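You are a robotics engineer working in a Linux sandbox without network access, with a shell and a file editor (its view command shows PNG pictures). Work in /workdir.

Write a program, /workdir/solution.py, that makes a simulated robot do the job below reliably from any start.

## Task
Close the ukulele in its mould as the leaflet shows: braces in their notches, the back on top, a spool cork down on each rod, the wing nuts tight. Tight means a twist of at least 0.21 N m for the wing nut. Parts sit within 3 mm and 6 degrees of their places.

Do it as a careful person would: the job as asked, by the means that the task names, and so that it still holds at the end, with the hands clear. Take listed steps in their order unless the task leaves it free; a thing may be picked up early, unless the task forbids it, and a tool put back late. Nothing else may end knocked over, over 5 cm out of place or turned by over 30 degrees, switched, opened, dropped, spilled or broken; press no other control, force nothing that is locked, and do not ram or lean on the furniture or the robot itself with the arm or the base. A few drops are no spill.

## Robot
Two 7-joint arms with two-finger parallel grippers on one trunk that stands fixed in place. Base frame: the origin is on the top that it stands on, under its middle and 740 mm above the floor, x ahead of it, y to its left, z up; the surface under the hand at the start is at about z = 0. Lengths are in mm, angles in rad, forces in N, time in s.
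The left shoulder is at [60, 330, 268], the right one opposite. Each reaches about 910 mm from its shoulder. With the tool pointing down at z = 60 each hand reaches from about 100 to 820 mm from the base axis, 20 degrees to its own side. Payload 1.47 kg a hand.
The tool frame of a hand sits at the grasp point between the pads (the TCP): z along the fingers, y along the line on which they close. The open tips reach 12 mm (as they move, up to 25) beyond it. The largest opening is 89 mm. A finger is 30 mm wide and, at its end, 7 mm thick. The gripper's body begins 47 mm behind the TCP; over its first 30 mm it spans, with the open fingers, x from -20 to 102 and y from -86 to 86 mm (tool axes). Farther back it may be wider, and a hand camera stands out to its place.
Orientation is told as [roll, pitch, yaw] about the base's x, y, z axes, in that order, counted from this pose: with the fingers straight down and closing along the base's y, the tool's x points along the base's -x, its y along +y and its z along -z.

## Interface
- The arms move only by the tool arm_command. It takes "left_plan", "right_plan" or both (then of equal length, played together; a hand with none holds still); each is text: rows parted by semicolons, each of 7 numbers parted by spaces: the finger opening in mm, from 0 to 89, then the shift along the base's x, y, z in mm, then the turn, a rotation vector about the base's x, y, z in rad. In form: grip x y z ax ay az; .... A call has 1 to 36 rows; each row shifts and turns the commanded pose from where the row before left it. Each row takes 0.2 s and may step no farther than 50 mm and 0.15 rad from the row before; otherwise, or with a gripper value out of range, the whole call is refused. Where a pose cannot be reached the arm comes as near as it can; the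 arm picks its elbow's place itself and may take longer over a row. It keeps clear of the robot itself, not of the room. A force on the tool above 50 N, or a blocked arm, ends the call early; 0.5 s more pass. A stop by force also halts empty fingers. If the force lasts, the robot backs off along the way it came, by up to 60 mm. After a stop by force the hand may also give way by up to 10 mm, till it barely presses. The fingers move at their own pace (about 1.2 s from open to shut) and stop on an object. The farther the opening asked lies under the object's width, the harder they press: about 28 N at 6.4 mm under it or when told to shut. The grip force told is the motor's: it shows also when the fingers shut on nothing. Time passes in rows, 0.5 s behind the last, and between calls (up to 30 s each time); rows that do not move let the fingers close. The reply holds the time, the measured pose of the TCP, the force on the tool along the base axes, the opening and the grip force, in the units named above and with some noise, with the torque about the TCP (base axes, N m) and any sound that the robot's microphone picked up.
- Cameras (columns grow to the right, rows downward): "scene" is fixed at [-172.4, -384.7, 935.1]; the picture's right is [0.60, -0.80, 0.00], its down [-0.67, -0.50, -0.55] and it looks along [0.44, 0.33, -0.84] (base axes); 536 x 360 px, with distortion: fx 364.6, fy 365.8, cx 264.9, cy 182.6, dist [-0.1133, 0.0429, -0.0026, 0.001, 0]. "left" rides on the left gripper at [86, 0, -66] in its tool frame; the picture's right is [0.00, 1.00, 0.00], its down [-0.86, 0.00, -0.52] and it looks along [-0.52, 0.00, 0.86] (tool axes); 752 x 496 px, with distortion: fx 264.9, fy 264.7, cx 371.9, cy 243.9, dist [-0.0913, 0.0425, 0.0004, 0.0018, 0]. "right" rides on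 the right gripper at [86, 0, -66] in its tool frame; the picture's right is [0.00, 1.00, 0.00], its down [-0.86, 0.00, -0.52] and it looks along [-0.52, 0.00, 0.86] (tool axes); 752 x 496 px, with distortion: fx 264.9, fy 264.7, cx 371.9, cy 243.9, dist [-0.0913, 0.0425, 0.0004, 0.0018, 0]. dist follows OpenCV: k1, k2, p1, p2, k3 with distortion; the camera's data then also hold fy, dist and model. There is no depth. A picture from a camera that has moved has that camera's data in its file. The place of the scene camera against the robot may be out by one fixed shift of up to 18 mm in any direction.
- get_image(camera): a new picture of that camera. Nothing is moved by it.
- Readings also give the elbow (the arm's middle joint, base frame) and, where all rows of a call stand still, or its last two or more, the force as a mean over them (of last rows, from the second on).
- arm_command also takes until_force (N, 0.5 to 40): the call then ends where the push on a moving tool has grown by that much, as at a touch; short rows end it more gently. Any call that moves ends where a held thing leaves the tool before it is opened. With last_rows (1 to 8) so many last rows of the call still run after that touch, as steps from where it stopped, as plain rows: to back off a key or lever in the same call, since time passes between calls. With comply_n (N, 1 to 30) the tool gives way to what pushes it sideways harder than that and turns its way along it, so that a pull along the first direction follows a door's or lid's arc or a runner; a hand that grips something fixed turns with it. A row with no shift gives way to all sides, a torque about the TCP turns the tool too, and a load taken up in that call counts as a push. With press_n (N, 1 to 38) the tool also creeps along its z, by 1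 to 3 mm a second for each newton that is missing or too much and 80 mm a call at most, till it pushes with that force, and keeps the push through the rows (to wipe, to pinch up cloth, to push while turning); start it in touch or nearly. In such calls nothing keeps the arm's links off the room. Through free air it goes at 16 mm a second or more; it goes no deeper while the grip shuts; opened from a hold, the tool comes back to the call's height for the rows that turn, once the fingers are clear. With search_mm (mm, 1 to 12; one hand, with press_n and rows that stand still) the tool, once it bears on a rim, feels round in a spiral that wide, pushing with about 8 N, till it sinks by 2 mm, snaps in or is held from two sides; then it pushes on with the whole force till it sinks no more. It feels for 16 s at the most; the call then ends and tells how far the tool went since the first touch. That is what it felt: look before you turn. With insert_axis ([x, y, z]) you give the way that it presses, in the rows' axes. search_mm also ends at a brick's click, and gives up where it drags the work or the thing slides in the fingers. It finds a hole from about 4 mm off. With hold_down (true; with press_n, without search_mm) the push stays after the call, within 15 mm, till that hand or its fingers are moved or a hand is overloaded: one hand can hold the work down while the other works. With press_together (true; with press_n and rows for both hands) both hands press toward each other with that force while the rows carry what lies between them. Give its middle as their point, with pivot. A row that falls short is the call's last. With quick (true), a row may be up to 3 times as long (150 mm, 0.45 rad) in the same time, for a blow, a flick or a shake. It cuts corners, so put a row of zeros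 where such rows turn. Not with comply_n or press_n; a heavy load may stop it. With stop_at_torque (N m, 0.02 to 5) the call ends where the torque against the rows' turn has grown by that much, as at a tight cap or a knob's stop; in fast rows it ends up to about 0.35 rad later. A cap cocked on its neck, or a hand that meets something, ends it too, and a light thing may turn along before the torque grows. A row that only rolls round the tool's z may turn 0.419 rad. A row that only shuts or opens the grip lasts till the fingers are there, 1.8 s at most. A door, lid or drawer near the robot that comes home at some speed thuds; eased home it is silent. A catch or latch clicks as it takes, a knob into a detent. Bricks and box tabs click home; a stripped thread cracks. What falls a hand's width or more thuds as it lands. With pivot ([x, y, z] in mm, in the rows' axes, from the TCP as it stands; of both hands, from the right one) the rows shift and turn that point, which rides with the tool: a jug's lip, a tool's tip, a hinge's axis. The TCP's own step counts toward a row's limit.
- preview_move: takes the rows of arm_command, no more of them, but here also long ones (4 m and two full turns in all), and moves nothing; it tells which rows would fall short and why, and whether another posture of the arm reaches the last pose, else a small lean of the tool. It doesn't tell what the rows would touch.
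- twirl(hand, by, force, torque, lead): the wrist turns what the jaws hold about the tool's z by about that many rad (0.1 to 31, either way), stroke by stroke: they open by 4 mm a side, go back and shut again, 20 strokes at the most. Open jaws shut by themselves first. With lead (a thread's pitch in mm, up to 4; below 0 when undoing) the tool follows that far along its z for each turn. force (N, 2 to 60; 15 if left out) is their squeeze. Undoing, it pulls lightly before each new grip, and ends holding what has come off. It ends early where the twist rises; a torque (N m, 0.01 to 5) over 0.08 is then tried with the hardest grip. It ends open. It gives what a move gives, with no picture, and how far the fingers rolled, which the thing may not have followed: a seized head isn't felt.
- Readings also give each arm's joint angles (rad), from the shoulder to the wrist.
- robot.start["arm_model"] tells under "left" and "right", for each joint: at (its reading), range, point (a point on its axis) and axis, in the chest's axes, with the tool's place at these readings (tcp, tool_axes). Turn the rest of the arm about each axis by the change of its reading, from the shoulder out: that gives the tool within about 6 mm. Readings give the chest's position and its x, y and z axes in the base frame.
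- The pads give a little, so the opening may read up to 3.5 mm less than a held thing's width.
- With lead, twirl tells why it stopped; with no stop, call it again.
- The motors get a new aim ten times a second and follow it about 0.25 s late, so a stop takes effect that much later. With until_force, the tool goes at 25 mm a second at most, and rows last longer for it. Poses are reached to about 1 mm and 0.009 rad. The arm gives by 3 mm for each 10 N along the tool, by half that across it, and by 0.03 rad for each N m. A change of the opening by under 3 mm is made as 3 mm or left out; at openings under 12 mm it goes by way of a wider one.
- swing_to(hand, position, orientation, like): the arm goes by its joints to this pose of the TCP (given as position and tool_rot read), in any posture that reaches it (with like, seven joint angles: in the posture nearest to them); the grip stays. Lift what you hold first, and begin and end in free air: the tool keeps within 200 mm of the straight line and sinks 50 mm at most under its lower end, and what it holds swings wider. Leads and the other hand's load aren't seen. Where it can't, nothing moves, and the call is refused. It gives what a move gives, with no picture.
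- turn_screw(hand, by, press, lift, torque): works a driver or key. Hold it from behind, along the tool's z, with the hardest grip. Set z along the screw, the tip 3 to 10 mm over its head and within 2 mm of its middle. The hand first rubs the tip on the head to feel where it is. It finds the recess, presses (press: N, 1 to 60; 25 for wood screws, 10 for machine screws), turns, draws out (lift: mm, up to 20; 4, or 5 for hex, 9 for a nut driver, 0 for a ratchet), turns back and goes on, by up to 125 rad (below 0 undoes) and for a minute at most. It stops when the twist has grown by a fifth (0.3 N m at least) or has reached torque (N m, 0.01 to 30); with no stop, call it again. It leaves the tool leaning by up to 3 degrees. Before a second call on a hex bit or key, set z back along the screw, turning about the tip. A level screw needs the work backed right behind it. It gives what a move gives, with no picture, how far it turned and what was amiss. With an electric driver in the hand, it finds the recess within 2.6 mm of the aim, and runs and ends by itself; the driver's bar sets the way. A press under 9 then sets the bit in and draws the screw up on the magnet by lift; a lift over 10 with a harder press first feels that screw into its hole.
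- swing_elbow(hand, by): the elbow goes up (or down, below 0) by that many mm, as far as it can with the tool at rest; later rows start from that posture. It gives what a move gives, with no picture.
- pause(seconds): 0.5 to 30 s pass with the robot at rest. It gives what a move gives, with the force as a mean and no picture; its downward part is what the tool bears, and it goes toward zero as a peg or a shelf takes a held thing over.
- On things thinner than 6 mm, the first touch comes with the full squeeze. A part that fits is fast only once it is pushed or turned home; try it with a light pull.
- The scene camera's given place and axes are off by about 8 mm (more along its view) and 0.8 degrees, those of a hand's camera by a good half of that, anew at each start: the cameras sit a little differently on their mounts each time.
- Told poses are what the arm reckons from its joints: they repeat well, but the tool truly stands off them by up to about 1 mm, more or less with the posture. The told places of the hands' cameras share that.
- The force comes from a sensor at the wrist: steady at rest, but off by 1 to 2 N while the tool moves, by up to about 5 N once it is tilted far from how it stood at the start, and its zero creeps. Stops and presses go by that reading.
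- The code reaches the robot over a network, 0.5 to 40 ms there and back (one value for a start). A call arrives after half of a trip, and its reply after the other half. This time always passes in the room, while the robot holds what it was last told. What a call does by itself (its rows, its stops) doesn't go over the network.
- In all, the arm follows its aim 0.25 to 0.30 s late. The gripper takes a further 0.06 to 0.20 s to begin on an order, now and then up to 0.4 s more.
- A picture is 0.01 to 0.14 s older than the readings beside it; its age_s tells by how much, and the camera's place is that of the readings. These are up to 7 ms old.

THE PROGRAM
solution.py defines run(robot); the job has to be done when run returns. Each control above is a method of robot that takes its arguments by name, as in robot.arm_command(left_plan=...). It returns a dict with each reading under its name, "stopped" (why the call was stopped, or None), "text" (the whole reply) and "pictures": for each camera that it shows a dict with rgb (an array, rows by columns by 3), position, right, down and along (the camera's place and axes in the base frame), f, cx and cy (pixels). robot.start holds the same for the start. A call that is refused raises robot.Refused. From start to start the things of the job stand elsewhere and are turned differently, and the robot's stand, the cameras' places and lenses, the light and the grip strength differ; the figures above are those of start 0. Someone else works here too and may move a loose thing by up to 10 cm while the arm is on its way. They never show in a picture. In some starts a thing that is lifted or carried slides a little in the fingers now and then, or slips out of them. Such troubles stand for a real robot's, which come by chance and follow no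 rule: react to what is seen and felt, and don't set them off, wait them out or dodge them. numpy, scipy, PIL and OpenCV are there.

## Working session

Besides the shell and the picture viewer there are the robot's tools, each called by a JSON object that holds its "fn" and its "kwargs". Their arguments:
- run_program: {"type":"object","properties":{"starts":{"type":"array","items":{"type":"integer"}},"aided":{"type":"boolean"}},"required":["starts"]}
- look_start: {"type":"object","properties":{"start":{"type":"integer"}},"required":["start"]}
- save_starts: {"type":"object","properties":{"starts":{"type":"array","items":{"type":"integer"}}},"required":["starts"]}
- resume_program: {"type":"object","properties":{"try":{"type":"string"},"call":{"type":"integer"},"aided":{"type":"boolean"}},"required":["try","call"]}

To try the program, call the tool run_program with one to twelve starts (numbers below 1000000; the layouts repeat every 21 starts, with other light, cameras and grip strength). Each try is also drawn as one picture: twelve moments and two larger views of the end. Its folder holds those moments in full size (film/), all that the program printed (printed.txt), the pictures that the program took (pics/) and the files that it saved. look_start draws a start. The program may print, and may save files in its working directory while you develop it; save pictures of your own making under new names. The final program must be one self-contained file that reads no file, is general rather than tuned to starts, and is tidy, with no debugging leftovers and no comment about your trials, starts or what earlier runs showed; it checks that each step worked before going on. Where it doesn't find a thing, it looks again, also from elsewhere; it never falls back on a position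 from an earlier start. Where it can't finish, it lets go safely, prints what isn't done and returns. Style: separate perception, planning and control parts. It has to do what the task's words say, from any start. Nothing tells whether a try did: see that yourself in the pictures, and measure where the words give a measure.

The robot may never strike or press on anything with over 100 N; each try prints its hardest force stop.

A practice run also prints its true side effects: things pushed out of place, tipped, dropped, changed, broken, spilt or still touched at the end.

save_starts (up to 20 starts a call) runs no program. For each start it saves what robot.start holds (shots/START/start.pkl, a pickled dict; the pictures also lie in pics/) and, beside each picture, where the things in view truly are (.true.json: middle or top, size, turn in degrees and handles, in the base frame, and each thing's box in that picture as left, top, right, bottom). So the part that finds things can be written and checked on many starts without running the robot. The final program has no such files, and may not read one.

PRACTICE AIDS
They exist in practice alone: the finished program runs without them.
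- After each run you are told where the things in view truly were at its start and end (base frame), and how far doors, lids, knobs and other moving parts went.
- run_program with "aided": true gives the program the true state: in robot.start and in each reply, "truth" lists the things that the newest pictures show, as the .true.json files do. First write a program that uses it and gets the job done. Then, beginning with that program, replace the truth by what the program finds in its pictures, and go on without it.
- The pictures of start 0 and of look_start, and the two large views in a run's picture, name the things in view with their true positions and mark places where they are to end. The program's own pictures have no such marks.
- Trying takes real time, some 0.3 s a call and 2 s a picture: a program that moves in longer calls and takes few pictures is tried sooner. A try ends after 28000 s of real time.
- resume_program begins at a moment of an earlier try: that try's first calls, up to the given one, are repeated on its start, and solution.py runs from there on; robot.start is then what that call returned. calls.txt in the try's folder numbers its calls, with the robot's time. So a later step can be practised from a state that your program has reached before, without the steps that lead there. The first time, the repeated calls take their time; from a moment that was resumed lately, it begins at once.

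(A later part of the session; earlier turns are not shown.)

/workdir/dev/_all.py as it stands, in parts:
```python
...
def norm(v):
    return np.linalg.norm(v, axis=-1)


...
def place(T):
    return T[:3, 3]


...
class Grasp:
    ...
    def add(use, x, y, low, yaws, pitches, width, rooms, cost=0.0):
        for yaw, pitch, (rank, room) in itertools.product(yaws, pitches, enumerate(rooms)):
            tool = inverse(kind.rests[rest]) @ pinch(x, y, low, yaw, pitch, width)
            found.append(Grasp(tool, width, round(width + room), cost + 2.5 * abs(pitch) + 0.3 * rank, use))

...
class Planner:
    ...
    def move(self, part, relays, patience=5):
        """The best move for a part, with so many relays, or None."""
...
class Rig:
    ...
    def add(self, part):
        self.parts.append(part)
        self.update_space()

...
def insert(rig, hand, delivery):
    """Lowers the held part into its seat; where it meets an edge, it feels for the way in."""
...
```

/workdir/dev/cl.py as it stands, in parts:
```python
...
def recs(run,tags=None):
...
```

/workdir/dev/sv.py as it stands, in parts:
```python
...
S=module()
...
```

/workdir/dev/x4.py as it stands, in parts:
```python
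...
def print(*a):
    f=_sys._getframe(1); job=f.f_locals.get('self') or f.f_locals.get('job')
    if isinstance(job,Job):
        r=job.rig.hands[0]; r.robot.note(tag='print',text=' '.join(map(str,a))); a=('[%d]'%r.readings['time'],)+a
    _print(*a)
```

```bash
cd /workdir && cat dev/lg.py dev/see.py dev/cl.py dev/load.py dev/mkres.py dev/dry.py; for s in 44 45 47 50 52; do echo == $s; cat runs/017_start$s/printed.txt | cut -c1-150 | head -40; done
```

```text
"""lg.py RUN [t0 t1]: calls between two times; without times the moves"""
import sys,pickle,numpy as np,glob
np.set_printoptions(precision=1,suppress=True,linewidth=200)
L=pickle.load(open(glob.glob(f'/workdir/runs/{sys.argv[1]}*')[-1]+'/log.pkl','rb')); t=0; n=0; k=0
rng=[float(v) for v in sys.argv[2:4]]
for name,kw,r,_ in L:
    t=r.get('time',t); n+=name not in('note','start')
    on=rng and rng[0]<=t<=rng[1]
    if name=='note':
        if kw['tag']=='snap': k+=1
        if kw['tag']=='move' and (on or not rng): print('%.0f snap%d %s'%(t,k-1,kw['what']))
        if kw['tag']=='print' and (on or not rng): print('%.0f   !! %s'%(t,kw['text']))
        if on and kw['tag'] not in('snap','move','print'): print('   look',kw['tag'],n+1)
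    elif on and name!='get_image' and name!='start':
        if 'refused' in r: print(n,name,'REFUSED',r['refused'][:60]); continue
        h=kw.get('hand') or ('left' if 'left_plan' in kw else 'right'); s=''
        if name=='arm_command':
            R=np.array([x.split() for x in kw[h+'_plan'].split(';')],float); s='%d g%.0f d%s a%.2f '%(len(R),R[0,0],R[:,1:4].sum(0),R[:,6].sum())+' '.join('%s=%s'%(a[:5],b) for a,b in kw.items() if 'plan' not in a)
        print('%.1f %s %s %s -> %s y%.2f o%.1f F%s Tz%.2f %s'%(t,h[0],name[:3],s,np.array(r[h+'_position']),r[h+'_tool_rot'][2],r[h+'_opening'],np.array(r[h+'_contact_force']),r[h+'_ft_torque'][2],(r['stopped'] or '').split(':')[-1][:60]))
"""see.py RUN t0 t1 [tag] [scale]: sheet of the pictures between two times, with the part's outline"""
import sys; sys.path.insert(0,'dev')
from cl import *
run=glob.glob(f'runs/{sys.argv[1]}*')[-1][5:]; t0,t1=map(float,sys.argv[2:4]); tag=sys.argv[4].split(',') if len(sys.argv)>4 and sys.argv[4]!='-' else None; sc=int(sys.argv[5]) if len(sys.argv)>5 else 1; ims=[]
for r in [r for r in recs(run,tag) if t0<=r.t<=t1][:12]:
    p=r.pic(); it=[(r.part.kind.shape,r.part.pose)] if r.part and not r.held else [(r.held.kind.shape,r.pose@r.held.pose)] if r.held else []
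    im=overlay(S,p,it,sc)[:440*sc]
    if sc>1 and it:
        u,v=(p.project(S.place(it[0][1])[None])[0]*sc).astype(int); im=cv2.copyMakeBorder(im,220,220,260,260,0)[max(v,0):max(v,0)+440,max(u,0):max(u,0)+520]
    im=im.copy(); cv2.putText(im,'%.0f %s %s'%(r.t,r.cam,r.tag),(5,20),0,.6,(0,255,255),2); ims.append(im)
sheet(ims,min(len(ims),2 if sc==1 else 3),'v/see.png')
"""close-up records of a run: recs(run) -> list of dicts with picture, note, truth"""
import sys; sys.path.insert(0,'dev')
from sv import *
def part_of(t): return t and S.Part(KINDS[t[0]],t[1],t[2],t[3])
def recs(run,tags=None):
    d='/workdir/runs/'+run; L=pickle.load(open(d+'/log.pkl','rb'))
    cache=d+'/sums.pkl'
    if os.path.exists(cache): files=pickle.load(open(cache,'rb'))
    else:
        files={int(cv2.imread(f).sum()):f for f in glob.glob(d+'/pics/*.png')}; pickle.dump(files,open(cache,'wb'))
    snaps=[l[1]['snap'] for l in L if l[0]=='note' and l[1].get('tag')=='snap']; st=snaps[0]['start']
    cams={h:camera_of(S,v) for h,v in snaps[0]['hands'].items()}
    arms={h:S.Arm(st['arm_model'][h],S.pose((0,0,268)),h=='left') for h in cams}
    last={}; note=None; snap=None; move=None; out=[]
    for i,(name,kw,r,t) in enumerate(L):
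        if name=='note':
            if kw['tag']=='snap': snap=kw['snap']
            elif kw['tag']=='move': move=kw
            elif kw['tag']!='print': note=kw
            continue
        last.update({k:v for k,v in r.items() if k not in('pictures','truth')})
        if name=='get_image' and note and (tags is None or note['tag'] in tags):
            out.append(Rec(i=i,L=L,cam=kw['camera'],data=r['pictures'][kw['camera']],note=note,last=dict(last),truth=r.get('truth'),snap=snap,move=move,files=files,cams=cams,arms=arms,run=run))
    return out
def recal(run,R):
    """gives the records a calibration by the present code"""
    f=f'/workdir/runs/{run}/cal.pkl'
    if not os.path.exists(f):
        V=[r for r in recs(run,['view']) if r.snap is None]; out={}
        for h in('left','right'):
            c=V[0].cams[h]; c.mount=S.CAMERA_IN_TOOL.copy(); c.frame=np.eye(4); m=S.calibrate(c,[r.pic() for r in V if r.cam==h],R[-1].snap['mould']); out[h]=c.mount,m
        pickle.dump(out,open(f,'wb'))
    out=pickle.load(open(f,'rb'))
    for r in R: r.cams[r.cam].mount=out[r.cam][0]; r.cams[r.cam].frame=S.shift(z=-out[r.cam][1][2,3]); r.mould=r.cams[r.cam].frame@out[r.cam][1]; r.pose=r.cams[r.cam].frame@toolpose(S,r.last,r.cam)
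    print(run,{h:(S.place(m).round(2).tolist(),round(S.heading(m),4)) for h,(c,m) in out.items()}); return R
class Rec:
    def __init__(s,**k): s.__dict__.update(k); s.held=part_of(s.note['held']); s.part=part_of(s.note['part']); s.pose=s.note['pose']; s.goal=s.note['goal']; s.tag=s.note['tag']; s.t=s.last['time']
    def pic(s):
        s.data['rgb']=cv2.imread(s.files[s.data['sum']])[...,::-1].copy(); b=[S.CAMERA_POST]
        for h in s.arms:
            m,T=s.arms[h].balls(np.array(s.last[h+'_joint angles'])); B=np.c_[m,S.ARM_BALLS[:,4]]
            b+=[B[s.arms[h].ball_links<5]] if h==s.cam else [B,S.carry_balls(T,S.tool_balls(s.last[h+'_opening']))]
        p=S.Picture(s.data,s.cams[s.cam],toolpose(S,s.last,s.cam),s.last[s.cam+'_opening'],np.vstack(b)); p.s=dict(data=dict(s.data)); del s.data['rgb']; return p
    def after(s,pred):
        for name,kw,r,t in s.L[s.i+1:]:
            if name=='note' and kw['tag']=='snap': return
            if pred(name,kw,r): yield name,kw,r
def sheet(ims,cols,out):
    h=max(i.shape[0] for i in ims); w=max(i.shape[1] for i in ims); ims=[cv2.copyMakeBorder(i,0,h-i.shape[0],0,w-i.shape[1],0) for i in ims]
    while len(ims)%cols: ims.append(np.zeros_like(ims[0]))
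    cv2.imwrite(out,np.vstack([np.hstack(ims[k:k+cols]) for k in range(0,len(ims),cols)]))
import pickle,cv2,numpy as np,sys,glob,os,importlib.util,json
np.set_printoptions(precision=2,suppress=True,linewidth=170)
def module(files=None):
    src=''.join(open(f).read() for f in (files or sorted(glob.glob('/workdir/src/*.py'))))
    open(f'/tmp/_all{os.getpid()}.py','w').write(src); os.replace(f'/tmp/_all{os.getpid()}.py','/workdir/dev/_all.py')
    spec=importlib.util.spec_from_file_location('sol','/workdir/dev/_all.py'); S=importlib.util.module_from_spec(spec); sys.modules['sol']=S; spec.loader.exec_module(S); return S
def load(run):
    """yields log entries with rgb restored"""
    d='/workdir/runs/'+run; L=pickle.load(open(d+'/log.pkl','rb'))
    files={}
    for f in glob.glob(d+'/pics/*.png'):
        im=cv2.imread(f)[...,::-1]; files[int(im.sum())]=f
    for name,kw,r,t in L:
        for c,p in (r.get('pictures') or {}).items():
            f=files.get(p['sum'])
            if f: p['rgb']=cv2.imread(f)[...,::-1].copy(); p['file']=f
    return L
def shots(run):
    L=load(run); last={}; tag=None; out=[]
    for name,kw,r,t in L:
        if name=='note': tag=kw.get('tag'); continue
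        last.update({k:v for k,v in r.items() if k not in('pictures','truth')})
        if name=='get_image': out.append(dict(cam=kw['camera'],data=r['pictures'][kw['camera']],tag=tag,last=dict(last),truth=r.get('truth')))
    return L[0][2],out
def truths(n):
    th={}
    for c in ('scene','left','right'):
        for x in json.load(open(f'/workdir/shots/{n}/pics/000_{c}.true.json'))['things']: th[(x['name'],tuple(x['centre']))]=x
    return list(th.values())
def toolpose(S,last,h): return S.tool_pose(last[h+'_position'],*last[h+'_tool_rot'][::-1])
def camera_of(S,v): return S.Camera(v[0]@v[1],v[2]) if len(v)==5 else S.Camera(*v[:3])
def pictures(S,run,cams=None):
    st,sh=shots(run); cams=cams or {h:S.Camera() for h in('left','right')}
    arms={h:S.Arm(st['arm_model'][h],S.pose((0,0,268)),h=='left') for h in cams}; out=[]
    for s in sh:
        if s['cam']=='scene': continue
        b=[S.CAMERA_POST]
        for h in arms:
            m,T=arms[h].balls(np.array(s['last'][h+'_joint angles'])); B=np.c_[m,S.ARM_BALLS[:,4]]
            if h==s['cam']: b.append(B[arms[h].ball_links<5])
            else: t=S.tool_balls(s['last'][h+'_opening']); b+=[B,np.c_[S.carry(T,t[:,:3]),t[:,3]]]
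        p=S.Picture(s['data'],cams[s['cam']],toolpose(S,s['last'],s['cam']),s['last'][s['cam']+'_opening'],np.vstack(b)); p.s=s; out.append(p)
    return cams,out
def overlay(S,p,items,sc=2):
    im=p.s['data']['rgb'][...,::-1].copy(); im[p.clear==0]//=2; im=cv2.resize(im,None,fx=sc,fy=sc,interpolation=cv2.INTER_CUBIC)
    for shape,T in items:
        pts,px,out,ti=S.edge_points(shape,p,S.inverse(p.pose)@T)
        if not len(pts): continue
        off,st=S.edge_offsets(p,px,out,ti,2)
        for a,o,s in zip(px,off,st): cv2.circle(im,tuple(np.rint((a+.5)*sc-.5).astype(int).tolist()),1 if sc>3 else 0,(0,255,0) if abs(o)<1.1 and s>.054 else (255,0,255),-1)
    return im
"""mkres.py RUN K [extra.py]: build a dev solution that resumes from snapshot K of a run"""
import sys,pickle,os
L=pickle.load(open(f'runs/{sys.argv[1]}/log.pkl','rb')); s=[l[1]['snap'] for l in L if l[0]=='note' and l[1].get('tag')=='snap'][int(sys.argv[2])]
open('dev/_res.py','w').write('_SNAP=%r\ndef run(robot):\n    job=_restore(robot,_pk.loads(_SNAP))\n    try: job.work(); job.retire()\n    except Trouble as t: print("Giving up",t)\n'%pickle.dumps(s))
os.system('sh dev/mk.sh "dev/x4.py dev/_res.py %s"'%' '.join(sys.argv[3:])); print('resume try runs/%s call %d'%(sys.argv[1],s['call']))
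"""dry.py N: runs the dev solution's job on a kinematic fake (no contact, stale pictures) to catch slips of the pen"""
import sys,pickle,importlib.util,numpy as np,glob,os,time
from scipy.spatial.transform import Rotation as Rot
spec=importlib.util.spec_from_file_location('sol','/workdir/solution.py'); S=importlib.util.module_from_spec(spec); sys.modules['sol']=S; spec.loader.exec_module(S)
n=int(sys.argv[1])
class F:
    class Refused(Exception): pass
    def __init__(s):
        s.start=pickle.load(open(f'/workdir/shots/{n%21}/start.pkl','rb')); s.st={k:v for k,v in s.start.items() if k!='pictures'}; s.tw=0; s.calls=0
    def H(s,h): return [x for x in job.rig.hands if x.name==h][0]
    def put(s,h,T):
        s.st[h+'_position']=S.place(T); s.st[h+'_tool_rot']=Rot.from_matrix((T@S.POINTING_DOWN)[:3,:3]).as_euler('xyz')
    def swing_to(s,hand,position,orientation,like):
        s.st.update({hand+'_joint angles':like,hand+'_position':position,hand+'_tool_rot':orientation,'stopped':None}); return dict(s.st)
    def pause(s,seconds): return dict(s.st)
    def get_image(s,camera):
        H=s.H(camera); C=H.told_pose@H.camera.mount; return dict(pictures={camera:dict(s.start['pictures'][camera],position=C[:3,3],right=C[:3,0],down=C[:3,1],along=C[:3,2])})
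    def arm_command(s,left_plan=None,right_plan=None,until_force=None,stop_at_torque=None,**kw):
        h='left' if left_plan else 'right'; H=s.H(h); rows=np.array([r.split() for r in (left_plan or right_plan).split(';')],float); T=H.told_aim; q=H.joints; s.st['stopped']=None
        assert len(rows)<=36 and (S.norm(rows[:,1:4])<=50).all() and all(S.norm(r[4:])<=(.419 if abs(S.unit(r[4:])@T[:3,2])>.99 else .15) for r in rows),rows
        for r in rows:
            T=S.pose(S.place(T)+r[1:4],Rot.from_rotvec(r[4:]).as_matrix()@T[:3,:3]); Q=H.arm.postures(T,margin=0.02)
            if len(Q): q=Q[S.norm(Q-q).argmin()]
        f=sys._getframe(1); names={}
        while f: names[f.f_code.co_name]=f.f_locals; f=f.f_back
        if until_force and ('insert' in names or 'start_nut' in names or 'lay' in names): T=S.shift(z=4)@T; s.st['stopped']='force'
        if 'thread_holds' in names: T=H.told_pose
        if stop_at_torque and names.get('run_down',{}).get('_',9)>2: s.st['stopped']='torque'; T=T@S.turn(S.Z,-1); Q=H.arm.postures(T,margin=0.02); q=Q[S.norm(Q-q).argmin()]
        s.tw=s.tw-.9*rows[:,6].sum() if 'tighten' in names else 0
        s.st[h+'_ft_torque']=[0,0,s.tw]; s.st[h+'_mean force']=[0,0,-6 if rows[0,3]==2.5 else 0]
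        g=rows[-1,0]
        if g>0: s.st[h+'_opening']=g
        elif 'close_on' in names: s.st[h+'_opening']=names['close_on']['grasp'].width
        elif not H.held: s.st[h+'_opening']=13.7
        s.put(h,T); s.st[h+'_joint angles']=q; return dict(s.st)
rob=S._Rec(F()); job=S.Job(rob); rig=job.rig
st=pickle.load(open(sorted(glob.glob(f'/workdir/runs/*_start{n}/state.pkl'))[-1],'rb'))
rig.mould,rig.bench.carved,rig.bench.mat_views=st['mould'],st['carved'],st['mat_views']
rig.parts=[S.Part(S._KINDS[k],T,r) for k,T,r,b in st['parts']]
for p in rig.parts: rig.bench.take_out(p,[])
rig.update_space()
_fit=S.fit; S.fit=lambda *a,**k:_fit(*a,**k)*0; _ag=S.agreement; S.agreement=lambda *a,**k:_ag(*a,**k)*0+.9
t=time.time(); job.work(); job.retire(); print('calls',len([l for l in rob.log if l[0]!='note']),'pics',sum(l[0]=='get_image' for l in rob.log),round(time.time()-t),'s')
s=[l[1]['snap'] for l in rob.log if l[1].get('tag')=='snap'][3]; S._restore(S._Rec(F()),s); print(len(pickle.dumps(s)))
== 44
[452] Trying again: the wing nut has slipped out
[609] Trying again: the wing nut has slipped out
[799] Trying again: the fingers missed the wing nut
[967] Trying again: the fingers missed the wing nut
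[1011] Trying again: the fingers missed the wing nut
[1375] Giving up: no wing nut gets into its place
[1375] Not in place: wing nut, wing nut
real s 1941 cpu 95
== 45
[395] Trying again: the right hand fell short: None
[691] Trying again: the wing nut is not between the fingers
[859] Trying again: the wing nut is not between the fingers
[917] Trying again: the fingers missed the wing nut
[1253] Giving up: no wing nut gets into its place
[1253] Not in place: wing nut, wing nut
real s 1703 cpu 86
== 47
[199] Trying again: something is in the way at the middle brace
[211] Trying again: something is in the way at the middle brace
[950] Trying again: something is in the way at the wing nut
[963] Trying again: something is in the way at the wing nut
[974] Trying again: something is in the way at the wing nut
[995] Trying again: something is in the way at the wing nut
[1006] Trying again: something is in the way at the wing nut
[1018] Trying again: something is in the way at the wing nut
[1029] Trying again: something is in the way at the wing nut
[1040] Trying again: something is in the way at the wing nut
[1052] Trying again: something is in the way at the wing nut
[1065] Trying again: something is in the way at the wing nut
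[1075] Trying again: something is in the way at the wing nut
[1082] Giving up: no wing nut gets into its place
[1082] Not in place: wing nut, wing nut
real s 1542 cpu 76
== 50
[383] Trying again: no way for the left arm
[467] Trying again: the wing nut has slipped out
[650] Trying again: the wing nut has slipped out
[746] Trying again: the wing nut has slipped out
[857] Trying again: the wing nut has slipped out
[1078] Giving up: no wing nut gets into its place
[1078] Not in place: wing nut, wing nut, wing nut, wing nut
real s 1541 cpu 96
== 52
[302] Trying again: the right arm was stopped: stopped (right hand): the force on the tool passed its limit at 50 N (the readings are from after the s
[673] Trying again: the wing nut is not between the fingers
[902] Trying again: the fingers missed the wing nut
[916] Trying again: the fingers missed the wing nut
[930] Trying again: the fingers missed the wing nut
[945] Trying again: the fingers missed the wing nut
[959] Trying again: the fingers missed the wing nut
[1139] Giving up: no wing nut gets into its place
[1139] Not in place: wing nut, wing nut
real s 1606 cpu 84
```

```bash
cd /workdir && export OMP_NUM_THREADS=1 OPENBLAS_NUM_THREADS=1; for s in 44 50; do echo == $s; python3 dev/lg.py 017_start$s | grep -v -E "brace|spool|back" ; done
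```

```text
== 44
411 snap11 wing nut1 [ 258 -200] l c10.3 stand
436 snap12 wing nut0 [318 300] r c1.2 seat
453   !! Trying again: the wing nut has slipped out
465 snap13 wing nut0 [318 302] l c1.6 seat
594 snap14 wing nut1 [ 574 -318] r c11.7 carry
609   !! Trying again: the wing nut has slipped out
621 snap15 wing nut0 [ 507 -167] l c2.0 seat
757 snap16 wing nut1 [ 346 -252] l c10.8 carry
783 snap17 wing nut1 [412 317] l c5.7 stand
791 snap18 wing nut1 [415 315] l c5.7 stand
800   !! Trying again: the fingers missed the wing nut
804 snap19 wing nut1 [414 315] r c7.3 stand
824 snap20 wing nut0 [412 324] l c0.9 seat
954 snap21 wing nut1 [ 325 -118] l c14.1 carry
967   !! Trying again: the fingers missed the wing nut
972 snap22 wing nut1 [475 -42] r c14.3 carry
998 snap23 wing nut1 [ 389 -210] r c5.9 stand
1011   !! Trying again: the fingers missed the wing nut
1015 snap24 wing nut1 [ 388 -206] l c6.4 stand
1020 snap25 wing nut1 [ 399 -216] r c6.3 stand
1043 snap26 wing nut0 [ 558 -280] r c1.1 seat
1058 snap27 wing nut1 [ 562 -285] r c6.0 stand
1084 snap28 wing nut0 [ 278 -190] l c1.4 seat
1105 snap29 wing nut1 [ 271 -190] l c6.3 stand
1137 snap30 wing nut0 [318 300] l c1.6 seat
1148 snap31 wing nut1 [312 304] r c6.4 stand
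1179 snap32 wing nut0 [ 558 -280] r c1.1 seat
1195 snap33 wing nut1 [ 563 -285] r c6.0 stand
1205 snap34 wing nut1 [ 565 -284] r c6.4 stand
1228 snap35 wing nut0 [ 278 -190] l c1.4 seat
1248 snap36 wing nut1 [ 269 -189] l c6.2 stand
1280 snap37 wing nut0 [318 300] l c1.6 seat
1291 snap38 wing nut1 [312 304] r c6.4 stand
1323 snap39 wing nut0 [ 558 -280] r c1.1 seat
1339 snap40 wing nut1 [ 562 -285] r c6.0 stand
1365 snap41 wing nut0 [ 278 -190] l c1.4 seat
1375   !! Giving up: no wing nut gets into its place
1375   !! Not in place: wing nut, wing nut
== 50
384   !! Trying again: no way for the left arm
424 snap11 wing nut1 [81 78] r c7.6 stand
448 snap12 wing nut0 [358 310] l c0.8 seat
468   !! Trying again: the wing nut has slipped out
479 snap13 wing nut0 [357 310] l c0.8 seat
609 snap14 wing nut1 [ 484 -136] r c9.5 stand
633 snap15 wing nut0 [358 310] l c0.7 seat
651   !! Trying again: the wing nut has slipped out
660 snap16 wing nut1 [360 223] l c5.7 stand
683 snap17 wing nut0 [388 330] l c0.7 seat
694 snap18 wing nut1 [385 334] l c7.7 stand
719 snap19 wing nut0 [478 330] l c1.1 seat
732 snap20 wing nut1 [482 334] l c5.6 stand
746   !! Trying again: the wing nut has slipped out
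758 snap21 wing nut1 [465 299] l c5.8 stand
783 snap22 wing nut0 [368 340] l c0.9 seat
794 snap23 wing nut1 [365 345] l c8.5 stand
824 snap24 wing nut0 [348 270] r c1.0 seat
841 snap25 wing nut1 [344 267] l c5.9 stand
858   !! Trying again: the wing nut has slipped out
868 snap26 wing nut1 [353 339] l c7.5 stand
896 snap27 wing nut0 [318 270] r c0.9 seat
912 snap28 wing nut1 [314 268] r c6.4 stand
946 snap29 wing nut0 [ 558 -290] r c1.4 seat
954 snap30 wing nut1 [ 564 -294] r c6.8 stand
980 snap31 wing nut0 [408 310] l c0.7 seat
998 snap32 wing nut1 [413 313] l c6.7 stand
1023 snap33 wing nut0 [318 300] r c1.1 seat
1042 snap34 wing nut1 [314 297] r c5.8 stand
1079   !! Giving up: no wing nut gets into its place
1079   !! Not in place: wing nut, wing nut, wing nut, wing nut
```

```bash
cd /workdir && export OMP_NUM_THREADS=1 OPENBLAS_NUM_THREADS=1; python3 dev/lg.py 017_start44 420 470; echo; python3 dev/lg.py 017_start50 440 480
```

```text
421.3 l arm 9 g47 d[  0.1  -0.  -42.3] a-0.00 until=4 -> [ 271.1 -184.4   25.6] y-2.23 o47.2 F[-0.3 -0.3  0. ] Tz0.00 
422.7 l arm 1 g0 d[0. 0. 0.] a0.00  -> [ 271.1 -184.4   25.6] y-2.23 o32.8 F[-0.1 -0.1  0.3] Tz0.00 
424.2 l arm 4 g0 d[ 0.  0. 90.] a0.00  -> [ 270.6 -184.3  115.7] y-2.23 o32.8 F[-0.4  0.1  0. ] Tz0.00 
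   look pick 237
425.9 l swi  -> [422.5 -37.8 269.8] y-1.58 o32.8 F[-0.2 -0.4 -0.1] Tz-0.01 
428.2 l swi  -> [323.9 296.1 120. ] y-0.52 o32.8 F[-0.8 -2.   0. ] Tz-0.31 
430.0 l arm 2 g0 d[  0.   0. -60.] a0.00  -> [323.6 296.   60.2] y-0.52 o32.8 F[-1.  -2.1 -0.1] Tz-0.33 
433.6 l arm 16 g0 d[  0.   0. -36.] a0.00 until=2.5 -> [323.4 296.8  30.1] y-0.52 o32.8 F[-1.1 -1.6  0.4] Tz-0.28  the force on the tool changed by as much as was asked; the 
434.6 l arm 1 g47 d[0. 0. 0.] a0.00  -> [323.4 296.8  30. ] y-0.52 o46.8 F[-0.9 -1.8 -0.2] Tz-0.29 
436.0 l arm 4 g47 d[ 0.   0.  90.2] a0.00  -> [323.4 296.2 120.8] y-0.52 o46.8 F[-0.6 -1.9  0.2] Tz-0.27 
436 snap12 wing nut0 [318 300] r c1.2 seat
438.0 r arm 1 g22 d[0. 0. 0.] a0.00  -> [ 389.  -519.5  398. ] y2.62 o22.4 F[0.7 0.1 0.7] Tz0.00 
442.0 l swi  -> [439.9 330.  397.9] y3.14 o46.8 F[-0.7  0.  -0.1] Tz0.00 
444.9 r swi  -> [363.4  72.3 230.8] y-2.15 o22.4 F[0.5 0.4 0.2] Tz-0.03 
446.2 r swi  -> [317.5 300.  124.4] y-2.09 o22.4 F[0.3 0.2 0.7] Tz0.00 
   look pick 248
447.4 r arm 2 g22 d[  0.1  -0.8 -47.6] a0.00  -> [318.  298.9  77.7] y-2.09 o22.4 F[0.7 0.2 0.4] Tz0.00 
   look pick 250
449.9 r arm 9 g22 d[  0.3  -0.1 -42.1] a-0.00 until=4 -> [318.  299.2  35.9] y-2.10 o22.4 F[0.4 0.3 0.5] Tz0.00 
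451.3 r arm 1 g0 d[0. 0. 0.] a0.00  -> [318.  299.2  35.9] y-2.10 o2.9 F[0.5 0.2 0.9] Tz0.00 
452.9 r arm 4 g0 d[ 0.  0. 90.] a0.00  -> [317.8 299.3 124.6] y-2.10 o0.0 F[0.5 0.  0.7] Tz0.01  the held thing left the tool; the commanded pose is now the
453   !! Trying again: the wing nut has slipped out
454.4 r pau  -> [317.7 299.3 124.6] y-2.10 o0.0 F[0.4 0.  0.3] Tz0.00 
455.8 r arm 1 g42 d[0. 0. 0.] a0.00  -> [317.8 299.3 124.6] y-2.10 o41.6 F[0.4 0.1 0.3] Tz0.00 
458.3 r swi  -> [446.9 -71.4 179.8] y-2.63 o41.6 F[ 0.2  0.4 -0.2] Tz0.00 
459.8 r swi  -> [ 439.7 -329.8  399. ] y3.14 o41.6 F[ 0.7 -0.1  0.2] Tz-0.01 
463.4 l swi  -> [411.8 341.8 225.5] y0.74 o46.8 F[-0.4 -0.3 -0.1] Tz-0.02 
   look view 259
465.2 l swi  -> [286.5 390.7 228.3] y1.45 o46.8 F[-0.4  0.2  0.3] Tz0.01 
   look view 261
465 snap13 wing nut0 [318 302] l c1.6 seat
467.7 l arm 1 g22 d[0. 0. 0.] a0.00  -> [286.9 390.6 228.5] y1.45 o21.6 F[-0.2  0.4  0.2] Tz0.00 
469.2 l swi  -> [318.7 301.  125.7] y1.00 o21.6 F[-0.3 -0.4  0. ] Tz-0.02 
   look pick 264

440.1 r swi  -> [353.  306.4 119.9] y-2.61 o32.8 F[ 0.4 -0.2  0.3] Tz0.06 
441.1 r arm 2 g0 d[  0.4   0.  -59.8] a0.00  -> [352.5 307.4  61. ] y-2.61 o32.8 F[0.6 0.2 0. ] Tz0.03 
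444.8 r arm 16 g0 d[  0.   0. -36.] a0.00 until=2.5 -> [352.9 306.9  30. ] y-2.61 o32.8 F[0.7 0.4 1. ] Tz0.04  the force on the tool changed by as much as was asked; the 
446.0 r arm 1 g47 d[0. 0. 0.] a0.00  -> [352.9 306.9  29.9] y-2.61 o46.8 F[0.3 0.  0.4] Tz0.03 
447.5 r arm 4 g47 d[ 0.   0.  90.5] a0.00  -> [352.7 306.1 119.7] y-2.61 o46.8 F[0.6 0.2 0.2] Tz0.01 
448 snap12 wing nut0 [358 310] l c0.8 seat
449.4 l arm 1 g22 d[0. 0. 0.] a0.00  -> [447.9 -14.6 193. ] y2.09 o21.6 F[0.1 0.2 0.2] Tz0.01 
454.7 r swi  -> [302.5 -44.  309.3] y-2.27 o46.8 F[0.5 0.  0.6] Tz-0.05 
456.5 r swi  -> [ 204.2 -182.5  207.7] y-2.50 o46.8 F[0.7 0.1 0.1] Tz-0.04 
457.6 r swi  -> [ 285.3 -200.2  399.4] y-2.62 o46.8 F[0.8 0.1 0.4] Tz-0.01 
461.1 l swi  -> [357.7 310.  125.4] y-1.05 o21.6 F[0.  0.2 0.4] Tz0.00 
   look pick 270
462.5 l arm 2 g22 d[ -0.3  -0.6 -48.4] a-0.02  -> [357.4 308.8  77.1] y-1.07 o21.6 F[0.4 0.2 0.5] Tz-0.01 
   look pick 272
465.0 l arm 9 g22 d[  0.1   0.1 -42. ] a0.02 until=4 -> [357.8 309.2  34.5] y-1.05 o21.6 F[-0.2  0.3  0.7] Tz0.00 
466.4 l arm 1 g0 d[0. 0. 0.] a0.00  -> [357.7 309.2  34.8] y-1.05 o2.8 F[-0.2  0.2  0.8] Tz0.00 
467.8 l arm 4 g0 d[ 0.  0. 90.] a0.00  -> [357.3 309.1 114.9] y-1.05 o0.0 F[-0.1  0.2  0.3] Tz-0.01  the held thing left the tool; the commanded pose is now the
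468   !! Trying again: the wing nut has slipped out
469.3 r pau  -> [ 285.3 -200.   398. ] y-2.62 o46.8 F[0.6 0.1 0.2] Tz-0.01 
470.7 l arm 1 g42 d[0. 0. 0.] a0.00  -> [357.2 309.5 115. ] y-1.05 o42.0 F[0.2 0.2 0.4] Tz-0.01 
472.5 l swi  -> [451.6 266.4 226. ] y-0.74 o42.0 F[0. 0. 0.] Tz0.03 
   look view 279
479.1 l swi  -> [327.  400.5 228.9] y1.45 o42.0 F[-0.2  0.5  1. ] Tz-0.02 
   look view 281
479 snap13 wing nut0 [357 310] l c0.8 seat
```

```bash
cd /workdir && export OMP_NUM_THREADS=1 OPENBLAS_NUM_THREADS=1; python3 dev/lg.py 017_start44 1020 1110 | cut -c1-170; python3 dev/see.py 017_start44 1020 1110 pick 3
```

```text
1022.6 l swi  -> [439.8 330.9 398.1] y3.14 o46.4 F[-0.1  0.2  0. ] Tz-0.02 
1024.4 r swi  -> [ 417.5 -209.3  115.3] y-2.79 o46.8 F[1.2 0.5 0.7] Tz-0.01 
   look pick 605
1025.6 r arm 2 g47 d[  1.3   2.8 -47.6] a0.13  -> [ 419.9 -206.5   68.1] y-2.66 o46.8 F[0.6 0.3 1. ] Tz0.00 
   look pick 607
1028.1 r arm 9 g47 d[ -0.2   0.2 -42.1] a-0.01 until=4 -> [ 419.6 -206.1   26.4] y-2.66 o46.8 F[ 0.7 -0.1  0.7] Tz0.00 
1029.5 r arm 1 g0 d[0. 0. 0.] a0.00  -> [ 419.6 -206.1   26.3] y-2.66 o32.8 F[0.8 0.  0.8] Tz0.00 
1030.9 r arm 4 g0 d[ 0.  0. 90.] a0.00  -> [ 419.2 -205.7  116.1] y-2.66 o32.8 F[0.6 0.  0.1] Tz-0.01 
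   look pick 611
1033.2 r swi  -> [ 529.9 -246.3  174.1] y-3.09 o32.8 F[0.6 0.1 0.5] Tz-0.08 
1035.7 r swi  -> [ 552.  -276.6  120.5] y2.61 o32.8 F[ 0.9 -0.7  1.7] Tz-0.05 
1036.7 r arm 2 g0 d[  0.3   0.1 -59.6] a0.00  -> [ 552.8 -276.4   60.7] y2.61 o32.8 F[ 0.8 -0.6  1.2] Tz-0.06 
1040.2 r arm 16 g0 d[  0.   0. -36.] a0.00 until=2.5 -> [ 552.4 -276.5   32.5] y2.61 o32.8 F[ 1.  -0.7  2.2] Tz-0.04  the force on the tool changed by as much as was aske
1041.4 r arm 1 g47 d[0. 0. 0.] a0.00  -> [ 552.4 -276.5   32.4] y2.61 o46.8 F[ 1.  -0.7  1.5] Tz-0.06 
1042.6 r arm 3 g47 d[ 0.   0.  88.1] a0.00  -> [ 552.5 -276.8  120.5] y2.61 o46.8 F[ 0.7 -0.6  1.6] Tz-0.05 
1043 snap26 wing nut0 [ 558 -280] r c1.1 seat
1043.9 r arm 1 g22 d[0. 0. 0.] a0.00  -> [ 552.5 -276.8  120.5] y2.61 o22.0 F[ 0.5 -0.3  1.3] Tz-0.07 
1046.8 r swi  -> [ 558. -280.  125.] y1.05 o22.0 F[0.4 0.  0.3] Tz0.00 
   look pick 620
1050.1 r swi  -> [ 521.2 -157.2  283.9] y-2.98 o22.0 F[ 0.8 -0.1  0.5] Tz0.01 
1052.8 r swi  -> [ 576.8 -301.2  247.9] y-1.58 o22.0 F[0.5 0.2 0.3] Tz0.01 
   look view 623
1058.2 r swi  -> [ 527.4 -188.   228.6] y1.45 o22.0 F[0.7 0.6 0.5] Tz-0.08 
   look view 625
1058 snap27 wing nut1 [ 562 -285] r c6.0 stand
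1061.2 r arm 1 g47 d[0. 0. 0.] a0.00  -> [ 527.3 -188.   228.1] y1.45 o46.8 F[ 0.9 -0.1  0.5] Tz-0.08 
1062.7 r swi  -> [ 529.8 -241.9  144.9] y1.83 o46.8 F[ 0.6 -0.3  0.6] Tz-0.04 
1064.8 r swi  -> [ 580.9 -292.9  115.9] y2.77 o46.8 F[0.8 0.1 0.7] Tz0.00 
   look pick 629
1066.0 r arm 2 g47 d[  1.1  -1.2 -47.6] a-0.14  -> [ 581.4 -293.5   67.9] y2.63 o46.8 F[0.6 0.3 0.8] Tz0.00 
   look pick 631
1068.5 r arm 9 g47 d[  0.2  -0.  -42.3] a0.00 until=4 -> [ 582.3 -293.5   25.7] y2.63 o46.8 F[0.1 0.8 0.7] Tz0.00 
1069.9 r arm 1 g0 d[0. 0. 0.] a0.00  -> [ 582.2 -293.5   25.6] y2.63 o32.8 F[0.8 0.3 0.8] Tz0.00 
1071.4 r arm 4 g0 d[ 0.  0. 90.] a0.00  -> [ 581.7 -293.5  115.8] y2.63 o32.8 F[ 0.7 -0.4  0.2] Tz-0.01 
   look pick 635
1073.8 r swi  -> [ 442.2 -260.5  160.4] y-2.28 o32.8 F[ 0.7  0.  -0.2] Tz0.02 
1076.8 r swi  -> [ 284.2 -190.2  121. ] y-0.00 o32.8 F[ 0.6  0.2 -0.1] Tz-0.02 
1077.8 r arm 2 g0 d[  0.3   0.1 -59.6] a0.00  -> [ 284.7 -190.    60.5] y-0.01 o32.8 F[ 0.3  0.1 -0.2] Tz-0.03 
1081.3 r arm 16 g0 d[  0.   0. -36.] a0.00 until=2.5 -> [ 284.8 -190.2   32.1] y-0.01 o32.8 F[0.2 0.  0.4] Tz-0.03  the force on the tool changed by as much as was asked;
1082.2 r arm 1 g47 d[0. 0. 0.] a0.00  -> [ 284.9 -190.2   32.1] y-0.01 o46.8 F[ 0.1 -0.1  0.1] Tz-0.05 
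1083.5 r arm 3 g47 d[ 0.   0.  88.6] a0.00  -> [ 284.5 -189.8  120.4] y-0.01 o46.8 F[0.4 0.1 0.1] Tz-0.03 
1084 snap28 wing nut0 [ 278 -190] l c1.4 seat
1085.5 l arm 1 g22 d[0. 0. 0.] a0.00  -> [440.  330.3 397.7] y3.14 o21.6 F[ 0.3  0.3 -0.1] Tz-0.02 
1089.3 r swi  -> [ 439.7 -329.6  398. ] y3.14 o46.8 F[0.8 0.2 0.5] Tz-0.01 
1092.2 l swi  -> [ 278.  -189.1  125.6] y1.57 o21.6 F[ 0.2  0.6 -0.2] Tz-0.02 
   look pick 645
1095.5 l swi  -> [440.1 329.5 397.5] y-3.14 o21.6 F[ 0.3  0.1 -0.1] Tz-0.02 
1098.9 r swi  -> [ 371.4 -232.1  225.5] y-0.74 o46.8 F[0.7 0.5 0.2] Tz0.05 
   look view 648
1105.4 r swi  -> [247.2 -97.8 228.6] y1.45 o46.8 F[ 0.7 -0.3  0.4] Tz-0.07 
   look view 650
1105 snap29 wing nut1 [ 271 -190] l c6.3 stand
1109.3 l arm 1 g47 d[0. 0. 0.] a0.00  -> [440.  329.6 397.6] y-3.14 o46.4 F[ 0.2  0.2 -0.1] Tz-0.02 
```

View /workdir/v/see.png

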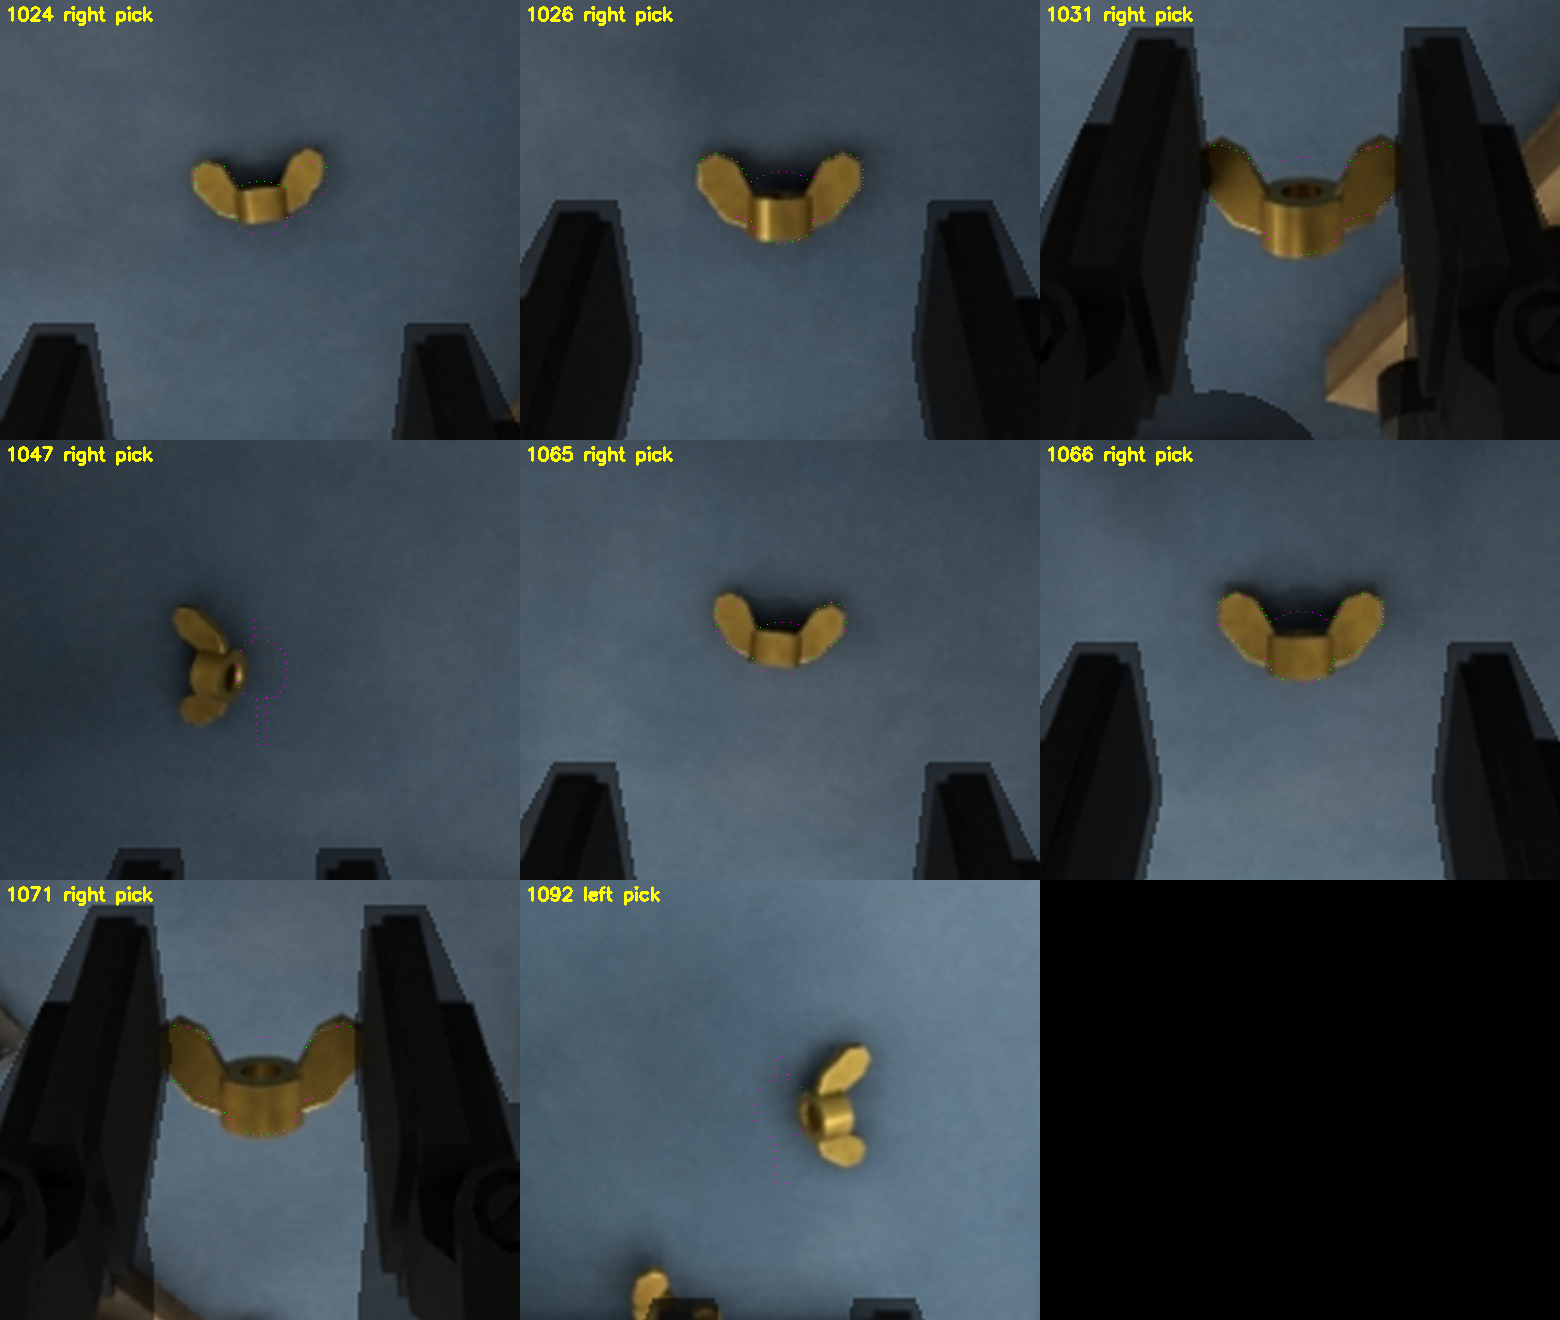

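```bash
cd /workdir && export OMP_NUM_THREADS=1 OPENBLAS_NUM_THREADS=1; cat > dev/nt.py <<'E'
"""nt.py RUN: estimate against truth at each pick look"""
import sys; sys.path.insert(0,'dev')
from cl import *
run=glob.glob(f'runs/{sys.argv[1]}*')[-1][5:]; name=sys.argv[2]; seen=set()
for r in recs(run,['pick']):
    if r.part and name in r.part.kind.name and r.truth:
        things=r.truth['things'] if isinstance(r.truth,dict) else r.truth
        p=S.place(r.part.pose); c=[t for t in things if name in t['name']]
        if not c: continue
        t=min(c,key=lambda t:np.linalg.norm(np.array(t['centre'][:2])-p[:2]))
        if r.held or id(r.move) not in seen: print('%.0f'%r.t,'HELD' if r.held else r.move['what'],{k:v for k,v in t.items() if k not in('name','box','size','handles')})
        seen.add(id(r.move))
E
python3 dev/nt.py 017_start44 nut | cut -c1-200 | head -50
```

```text
Traceback (most recent call last):
  File "/workdir/dev/nt.py", line 3, in <module>
    from cl import *
  File "/workdir/dev/cl.py", line 3, in <module>
    from sv import *
  File "/workdir/dev/sv.py", line 4, in <module>
    S=module()
  File "/workdir/dev/load.py", line 6, in module
    spec=importlib.util.spec_from_file_location('sol','/workdir/dev/_all.py'); S=importlib.util.module_from_spec(spec); sys.modules['sol']=S; spec.loader.exec_module(S); return S
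                                                                                                                                              ~~~~~~~~~~~~~~~~~~~~~~~^^^
  File "/workdir/dev/_all.py", line 14, in <module>
    from scipy.interpolate import CubicSpline
  File "/workdir/dev/nt.py", line 4, in <module>
    run=glob.glob(f'runs/{sys.argv[1]}*')[-1][5:]; name=sys.argv[2]; seen=set()
        ^^^^
NameError: name 'glob' is not defined. Did you forget to import 'glob'?
```

```bash
cd /workdir && export OMP_NUM_THREADS=1 OPENBLAS_NUM_THREADS=1; mv dev/nt.py dev/tru.py; rm -rf dev/__pycache__/nt.*; python3 dev/tru.py 017_start44 nut | cut -c1-200 | head -50
```

```text
418 wing nut1 [ 258 -200] l c10.3 stand {'centre': [264.0, -194.0, 7.0], 'yaw': 142.0, 'tilt': 90, 'foot_top_z': [0.0, 14.0]}
424 HELD {'centre': [263.0, -194.0, 97.0], 'yaw': 142.0, 'tilt': 90, 'foot_top_z': [90.0, 104.0]}
446 wing nut0 [318 300] r c1.2 seat {'centre': [319.0, 300.0, 9.0], 'yaw': -120.0, 'tilt': 0, 'foot_top_z': [0.0, 17.0]}
469 wing nut0 [318 302] l c1.6 seat {'centre': [318.0, 302.0, 9.0], 'yaw': -122.0, 'tilt': 0, 'foot_top_z': [0.0, 17.0]}
476 HELD {'centre': [318.0, 302.0, 99.0], 'yaw': -122.0, 'tilt': 0, 'foot_top_z': [90.0, 107.0]}
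599 wing nut1 [ 574 -318] r c11.7 carry {'centre': [571.0, -325.0, 7.0], 'yaw': -25.0, 'tilt': 90, 'foot_top_z': [0.0, 14.0]}
606 HELD {'centre': [570.0, -325.0, 97.0], 'yaw': -25.0, 'tilt': 90, 'foot_top_z': [90.0, 104.0]}
632 wing nut0 [ 507 -167] l c2.0 seat {'centre': [507.0, -167.0, 9.0], 'yaw': -173.0, 'tilt': 3, 'foot_top_z': [-1.0, 18.0]}
638 HELD {'centre': [507.0, -167.0, 99.0], 'yaw': -172.0, 'tilt': 3, 'foot_top_z': [90.0, 108.0]}
764 wing nut1 [ 346 -252] l c10.8 carry {'centre': [354.0, -254.0, 7.0], 'yaw': 71.0, 'tilt': 90, 'foot_top_z': [0.0, 14.0]}
771 HELD {'centre': [355.0, -254.0, 96.0], 'yaw': 69.0, 'tilt': 90, 'foot_top_z': [90.0, 103.0]}
787 wing nut1 [412 317] l c5.7 stand {'centre': [410.0, 308.0, 7.0], 'yaw': -32.0, 'tilt': 90, 'foot_top_z': [-5.0, 18.0]}
793 wing nut1 [415 315] l c5.7 stand {'centre': [410.0, 308.0, 7.0], 'yaw': -32.0, 'tilt': 90, 'foot_top_z': [-5.0, 18.0]}
814 wing nut1 [414 315] r c7.3 stand {'centre': [412.0, 325.0, 9.0], 'yaw': -62.0, 'tilt': 0, 'foot_top_z': [0.0, 17.0]}
832 wing nut0 [412 324] l c0.9 seat {'centre': [412.0, 325.0, 9.0], 'yaw': -62.0, 'tilt': 0, 'foot_top_z': [0.0, 17.0]}
839 HELD {'centre': [412.0, 324.0, 99.0], 'yaw': -62.0, 'tilt': 0, 'foot_top_z': [91.0, 108.0]}
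959 wing nut1 [ 325 -118] l c14.1 carry {'centre': [322.0, -127.0, 7.0], 'yaw': -23.0, 'tilt': 90, 'foot_top_z': [0.0, 14.0]}
981 wing nut1 [475 -42] r c14.3 carry {'centre': [485.0, -38.0, 7.0], 'yaw': 118.0, 'tilt': 90, 'foot_top_z': [0.0, 14.0]}
988 HELD {'centre': [484.0, -38.0, 137.0], 'yaw': 118.0, 'tilt': 90, 'foot_top_z': [130.0, 144.0]}
1004 wing nut1 [ 389 -210] r c5.9 stand {'centre': [397.0, -207.0, 7.0], 'yaw': 94.0, 'tilt': 90, 'foot_top_z': [-5.0, 18.0]}
1020 wing nut1 [ 388 -206] l c6.4 stand {'centre': [407.0, -213.0, 6.0], 'yaw': 118.0, 'tilt': 121, 'foot_top_z': [-5.0, 16.0]}
1024 wing nut1 [ 399 -216] r c6.3 stand {'centre': [407.0, -213.0, 6.0], 'yaw': 118.0, 'tilt': 121, 'foot_top_z': [-5.0, 16.0]}
1031 HELD {'centre': [407.0, -212.0, 96.0], 'yaw': 118.0, 'tilt': 120, 'foot_top_z': [85.0, 106.0]}
1047 wing nut0 [ 558 -280] r c1.1 seat {'centre': [570.0, -287.0, 6.0], 'yaw': 60.0, 'tilt': 121, 'foot_top_z': [-5.0, 16.0]}
1065 wing nut1 [ 562 -285] r c6.0 stand {'centre': [570.0, -287.0, 6.0], 'yaw': 60.0, 'tilt': 121, 'foot_top_z': [-5.0, 16.0]}
1071 HELD {'centre': [570.0, -287.0, 96.0], 'yaw': 61.0, 'tilt': 120, 'foot_top_z': [86.0, 106.0]}
1092 wing nut0 [ 278 -190] l c1.4 seat {'centre': [263.0, -190.0, 6.0], 'yaw': -89.0, 'tilt': 121, 'foot_top_z': [-5.0, 16.0]}
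1116 wing nut1 [ 271 -190] l c6.3 stand {'centre': [263.0, -190.0, 6.0], 'yaw': -89.0, 'tilt': 121, 'foot_top_z': [-5.0, 16.0]}
1123 HELD {'centre': [263.0, -190.0, 96.0], 'yaw': -89.0, 'tilt': 119, 'foot_top_z': [86.0, 107.0]}
1141 wing nut0 [318 300] l c1.6 seat {'centre': [304.0, 308.0, 6.0], 'yaw': -120.0, 'tilt': 121, 'foot_top_z': [-5.0, 16.0]}
1157 wing nut1 [312 304] r c6.4 stand {'centre': [304.0, 308.0, 6.0], 'yaw': -120.0, 'tilt': 121, 'foot_top_z': [-5.0, 16.0]}
1164 HELD {'centre': [305.0, 307.0, 96.0], 'yaw': -120.0, 'tilt': 120, 'foot_top_z': [85.0, 106.0]}
1184 wing nut0 [ 558 -280] r c1.1 seat {'centre': [571.0, -287.0, 6.0], 'yaw': 59.0, 'tilt': 121, 'foot_top_z': [-5.0, 16.0]}
1202 wing nut1 [ 563 -285] r c6.0 stand {'centre': [571.0, -287.0, 6.0], 'yaw': 59.0, 'tilt': 121, 'foot_top_z': [-5.0, 16.0]}
1207 wing nut1 [ 565 -284] r c6.4 stand {'centre': [571.0, -287.0, 6.0], 'yaw': 59.0, 'tilt': 121, 'foot_top_z': [-5.0, 16.0]}
1216 HELD {'centre': [571.0, -287.0, 245.0], 'yaw': 59.0, 'tilt': 116, 'foot_top_z': [235.0, 255.0]}
1234 wing nut0 [ 278 -190] l c1.4 seat {'centre': [261.0, -189.0, 6.0], 'yaw': -91.0, 'tilt': 121, 'foot_top_z': [-5.0, 16.0]}
1259 wing nut1 [ 269 -189] l c6.2 stand {'centre': [261.0, -189.0, 6.0], 'yaw': -91.0, 'tilt': 121, 'foot_top_z': [-5.0, 16.0]}
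1266 HELD {'centre': [261.0, -189.0, 96.0], 'yaw': -91.0, 'tilt': 120, 'foot_top_z': [86.0, 106.0]}
1284 wing nut0 [318 300] l c1.6 seat {'centre': [304.0, 307.0, 6.0], 'yaw': -120.0, 'tilt': 121, 'foot_top_z': [-5.0, 16.0]}
1301 wing nut1 [312 304] r c6.4 stand {'centre': [304.0, 307.0, 6.0], 'yaw': -120.0, 'tilt': 121, 'foot_top_z': [-5.0, 16.0]}
1308 HELD {'centre': [304.0, 307.0, 96.0], 'yaw': -120.0, 'tilt': 117, 'foot_top_z': [86.0, 107.0]}
1327 wing nut0 [ 558 -280] r c1.1 seat {'centre': [570.0, -287.0, 6.0], 'yaw': 59.0, 'tilt': 121, 'foot_top_z': [-5.0, 16.0]}
1346 wing nut1 [ 562 -285] r c6.0 stand {'centre': [570.0, -287.0, 6.0], 'yaw': 59.0, 'tilt': 121, 'foot_top_z': [-5.0, 16.0]}
1353 HELD {'centre': [571.0, -287.0, 95.0], 'yaw': 59.0, 'tilt': 118, 'foot_top_z': [85.0, 105.0]}
1372 wing nut0 [ 278 -190] l c1.4 seat {'centre': [262.0, -190.0, 6.0], 'yaw': -91.0, 'tilt': 121, 'foot_top_z': [-5.0, 16.0]}
```

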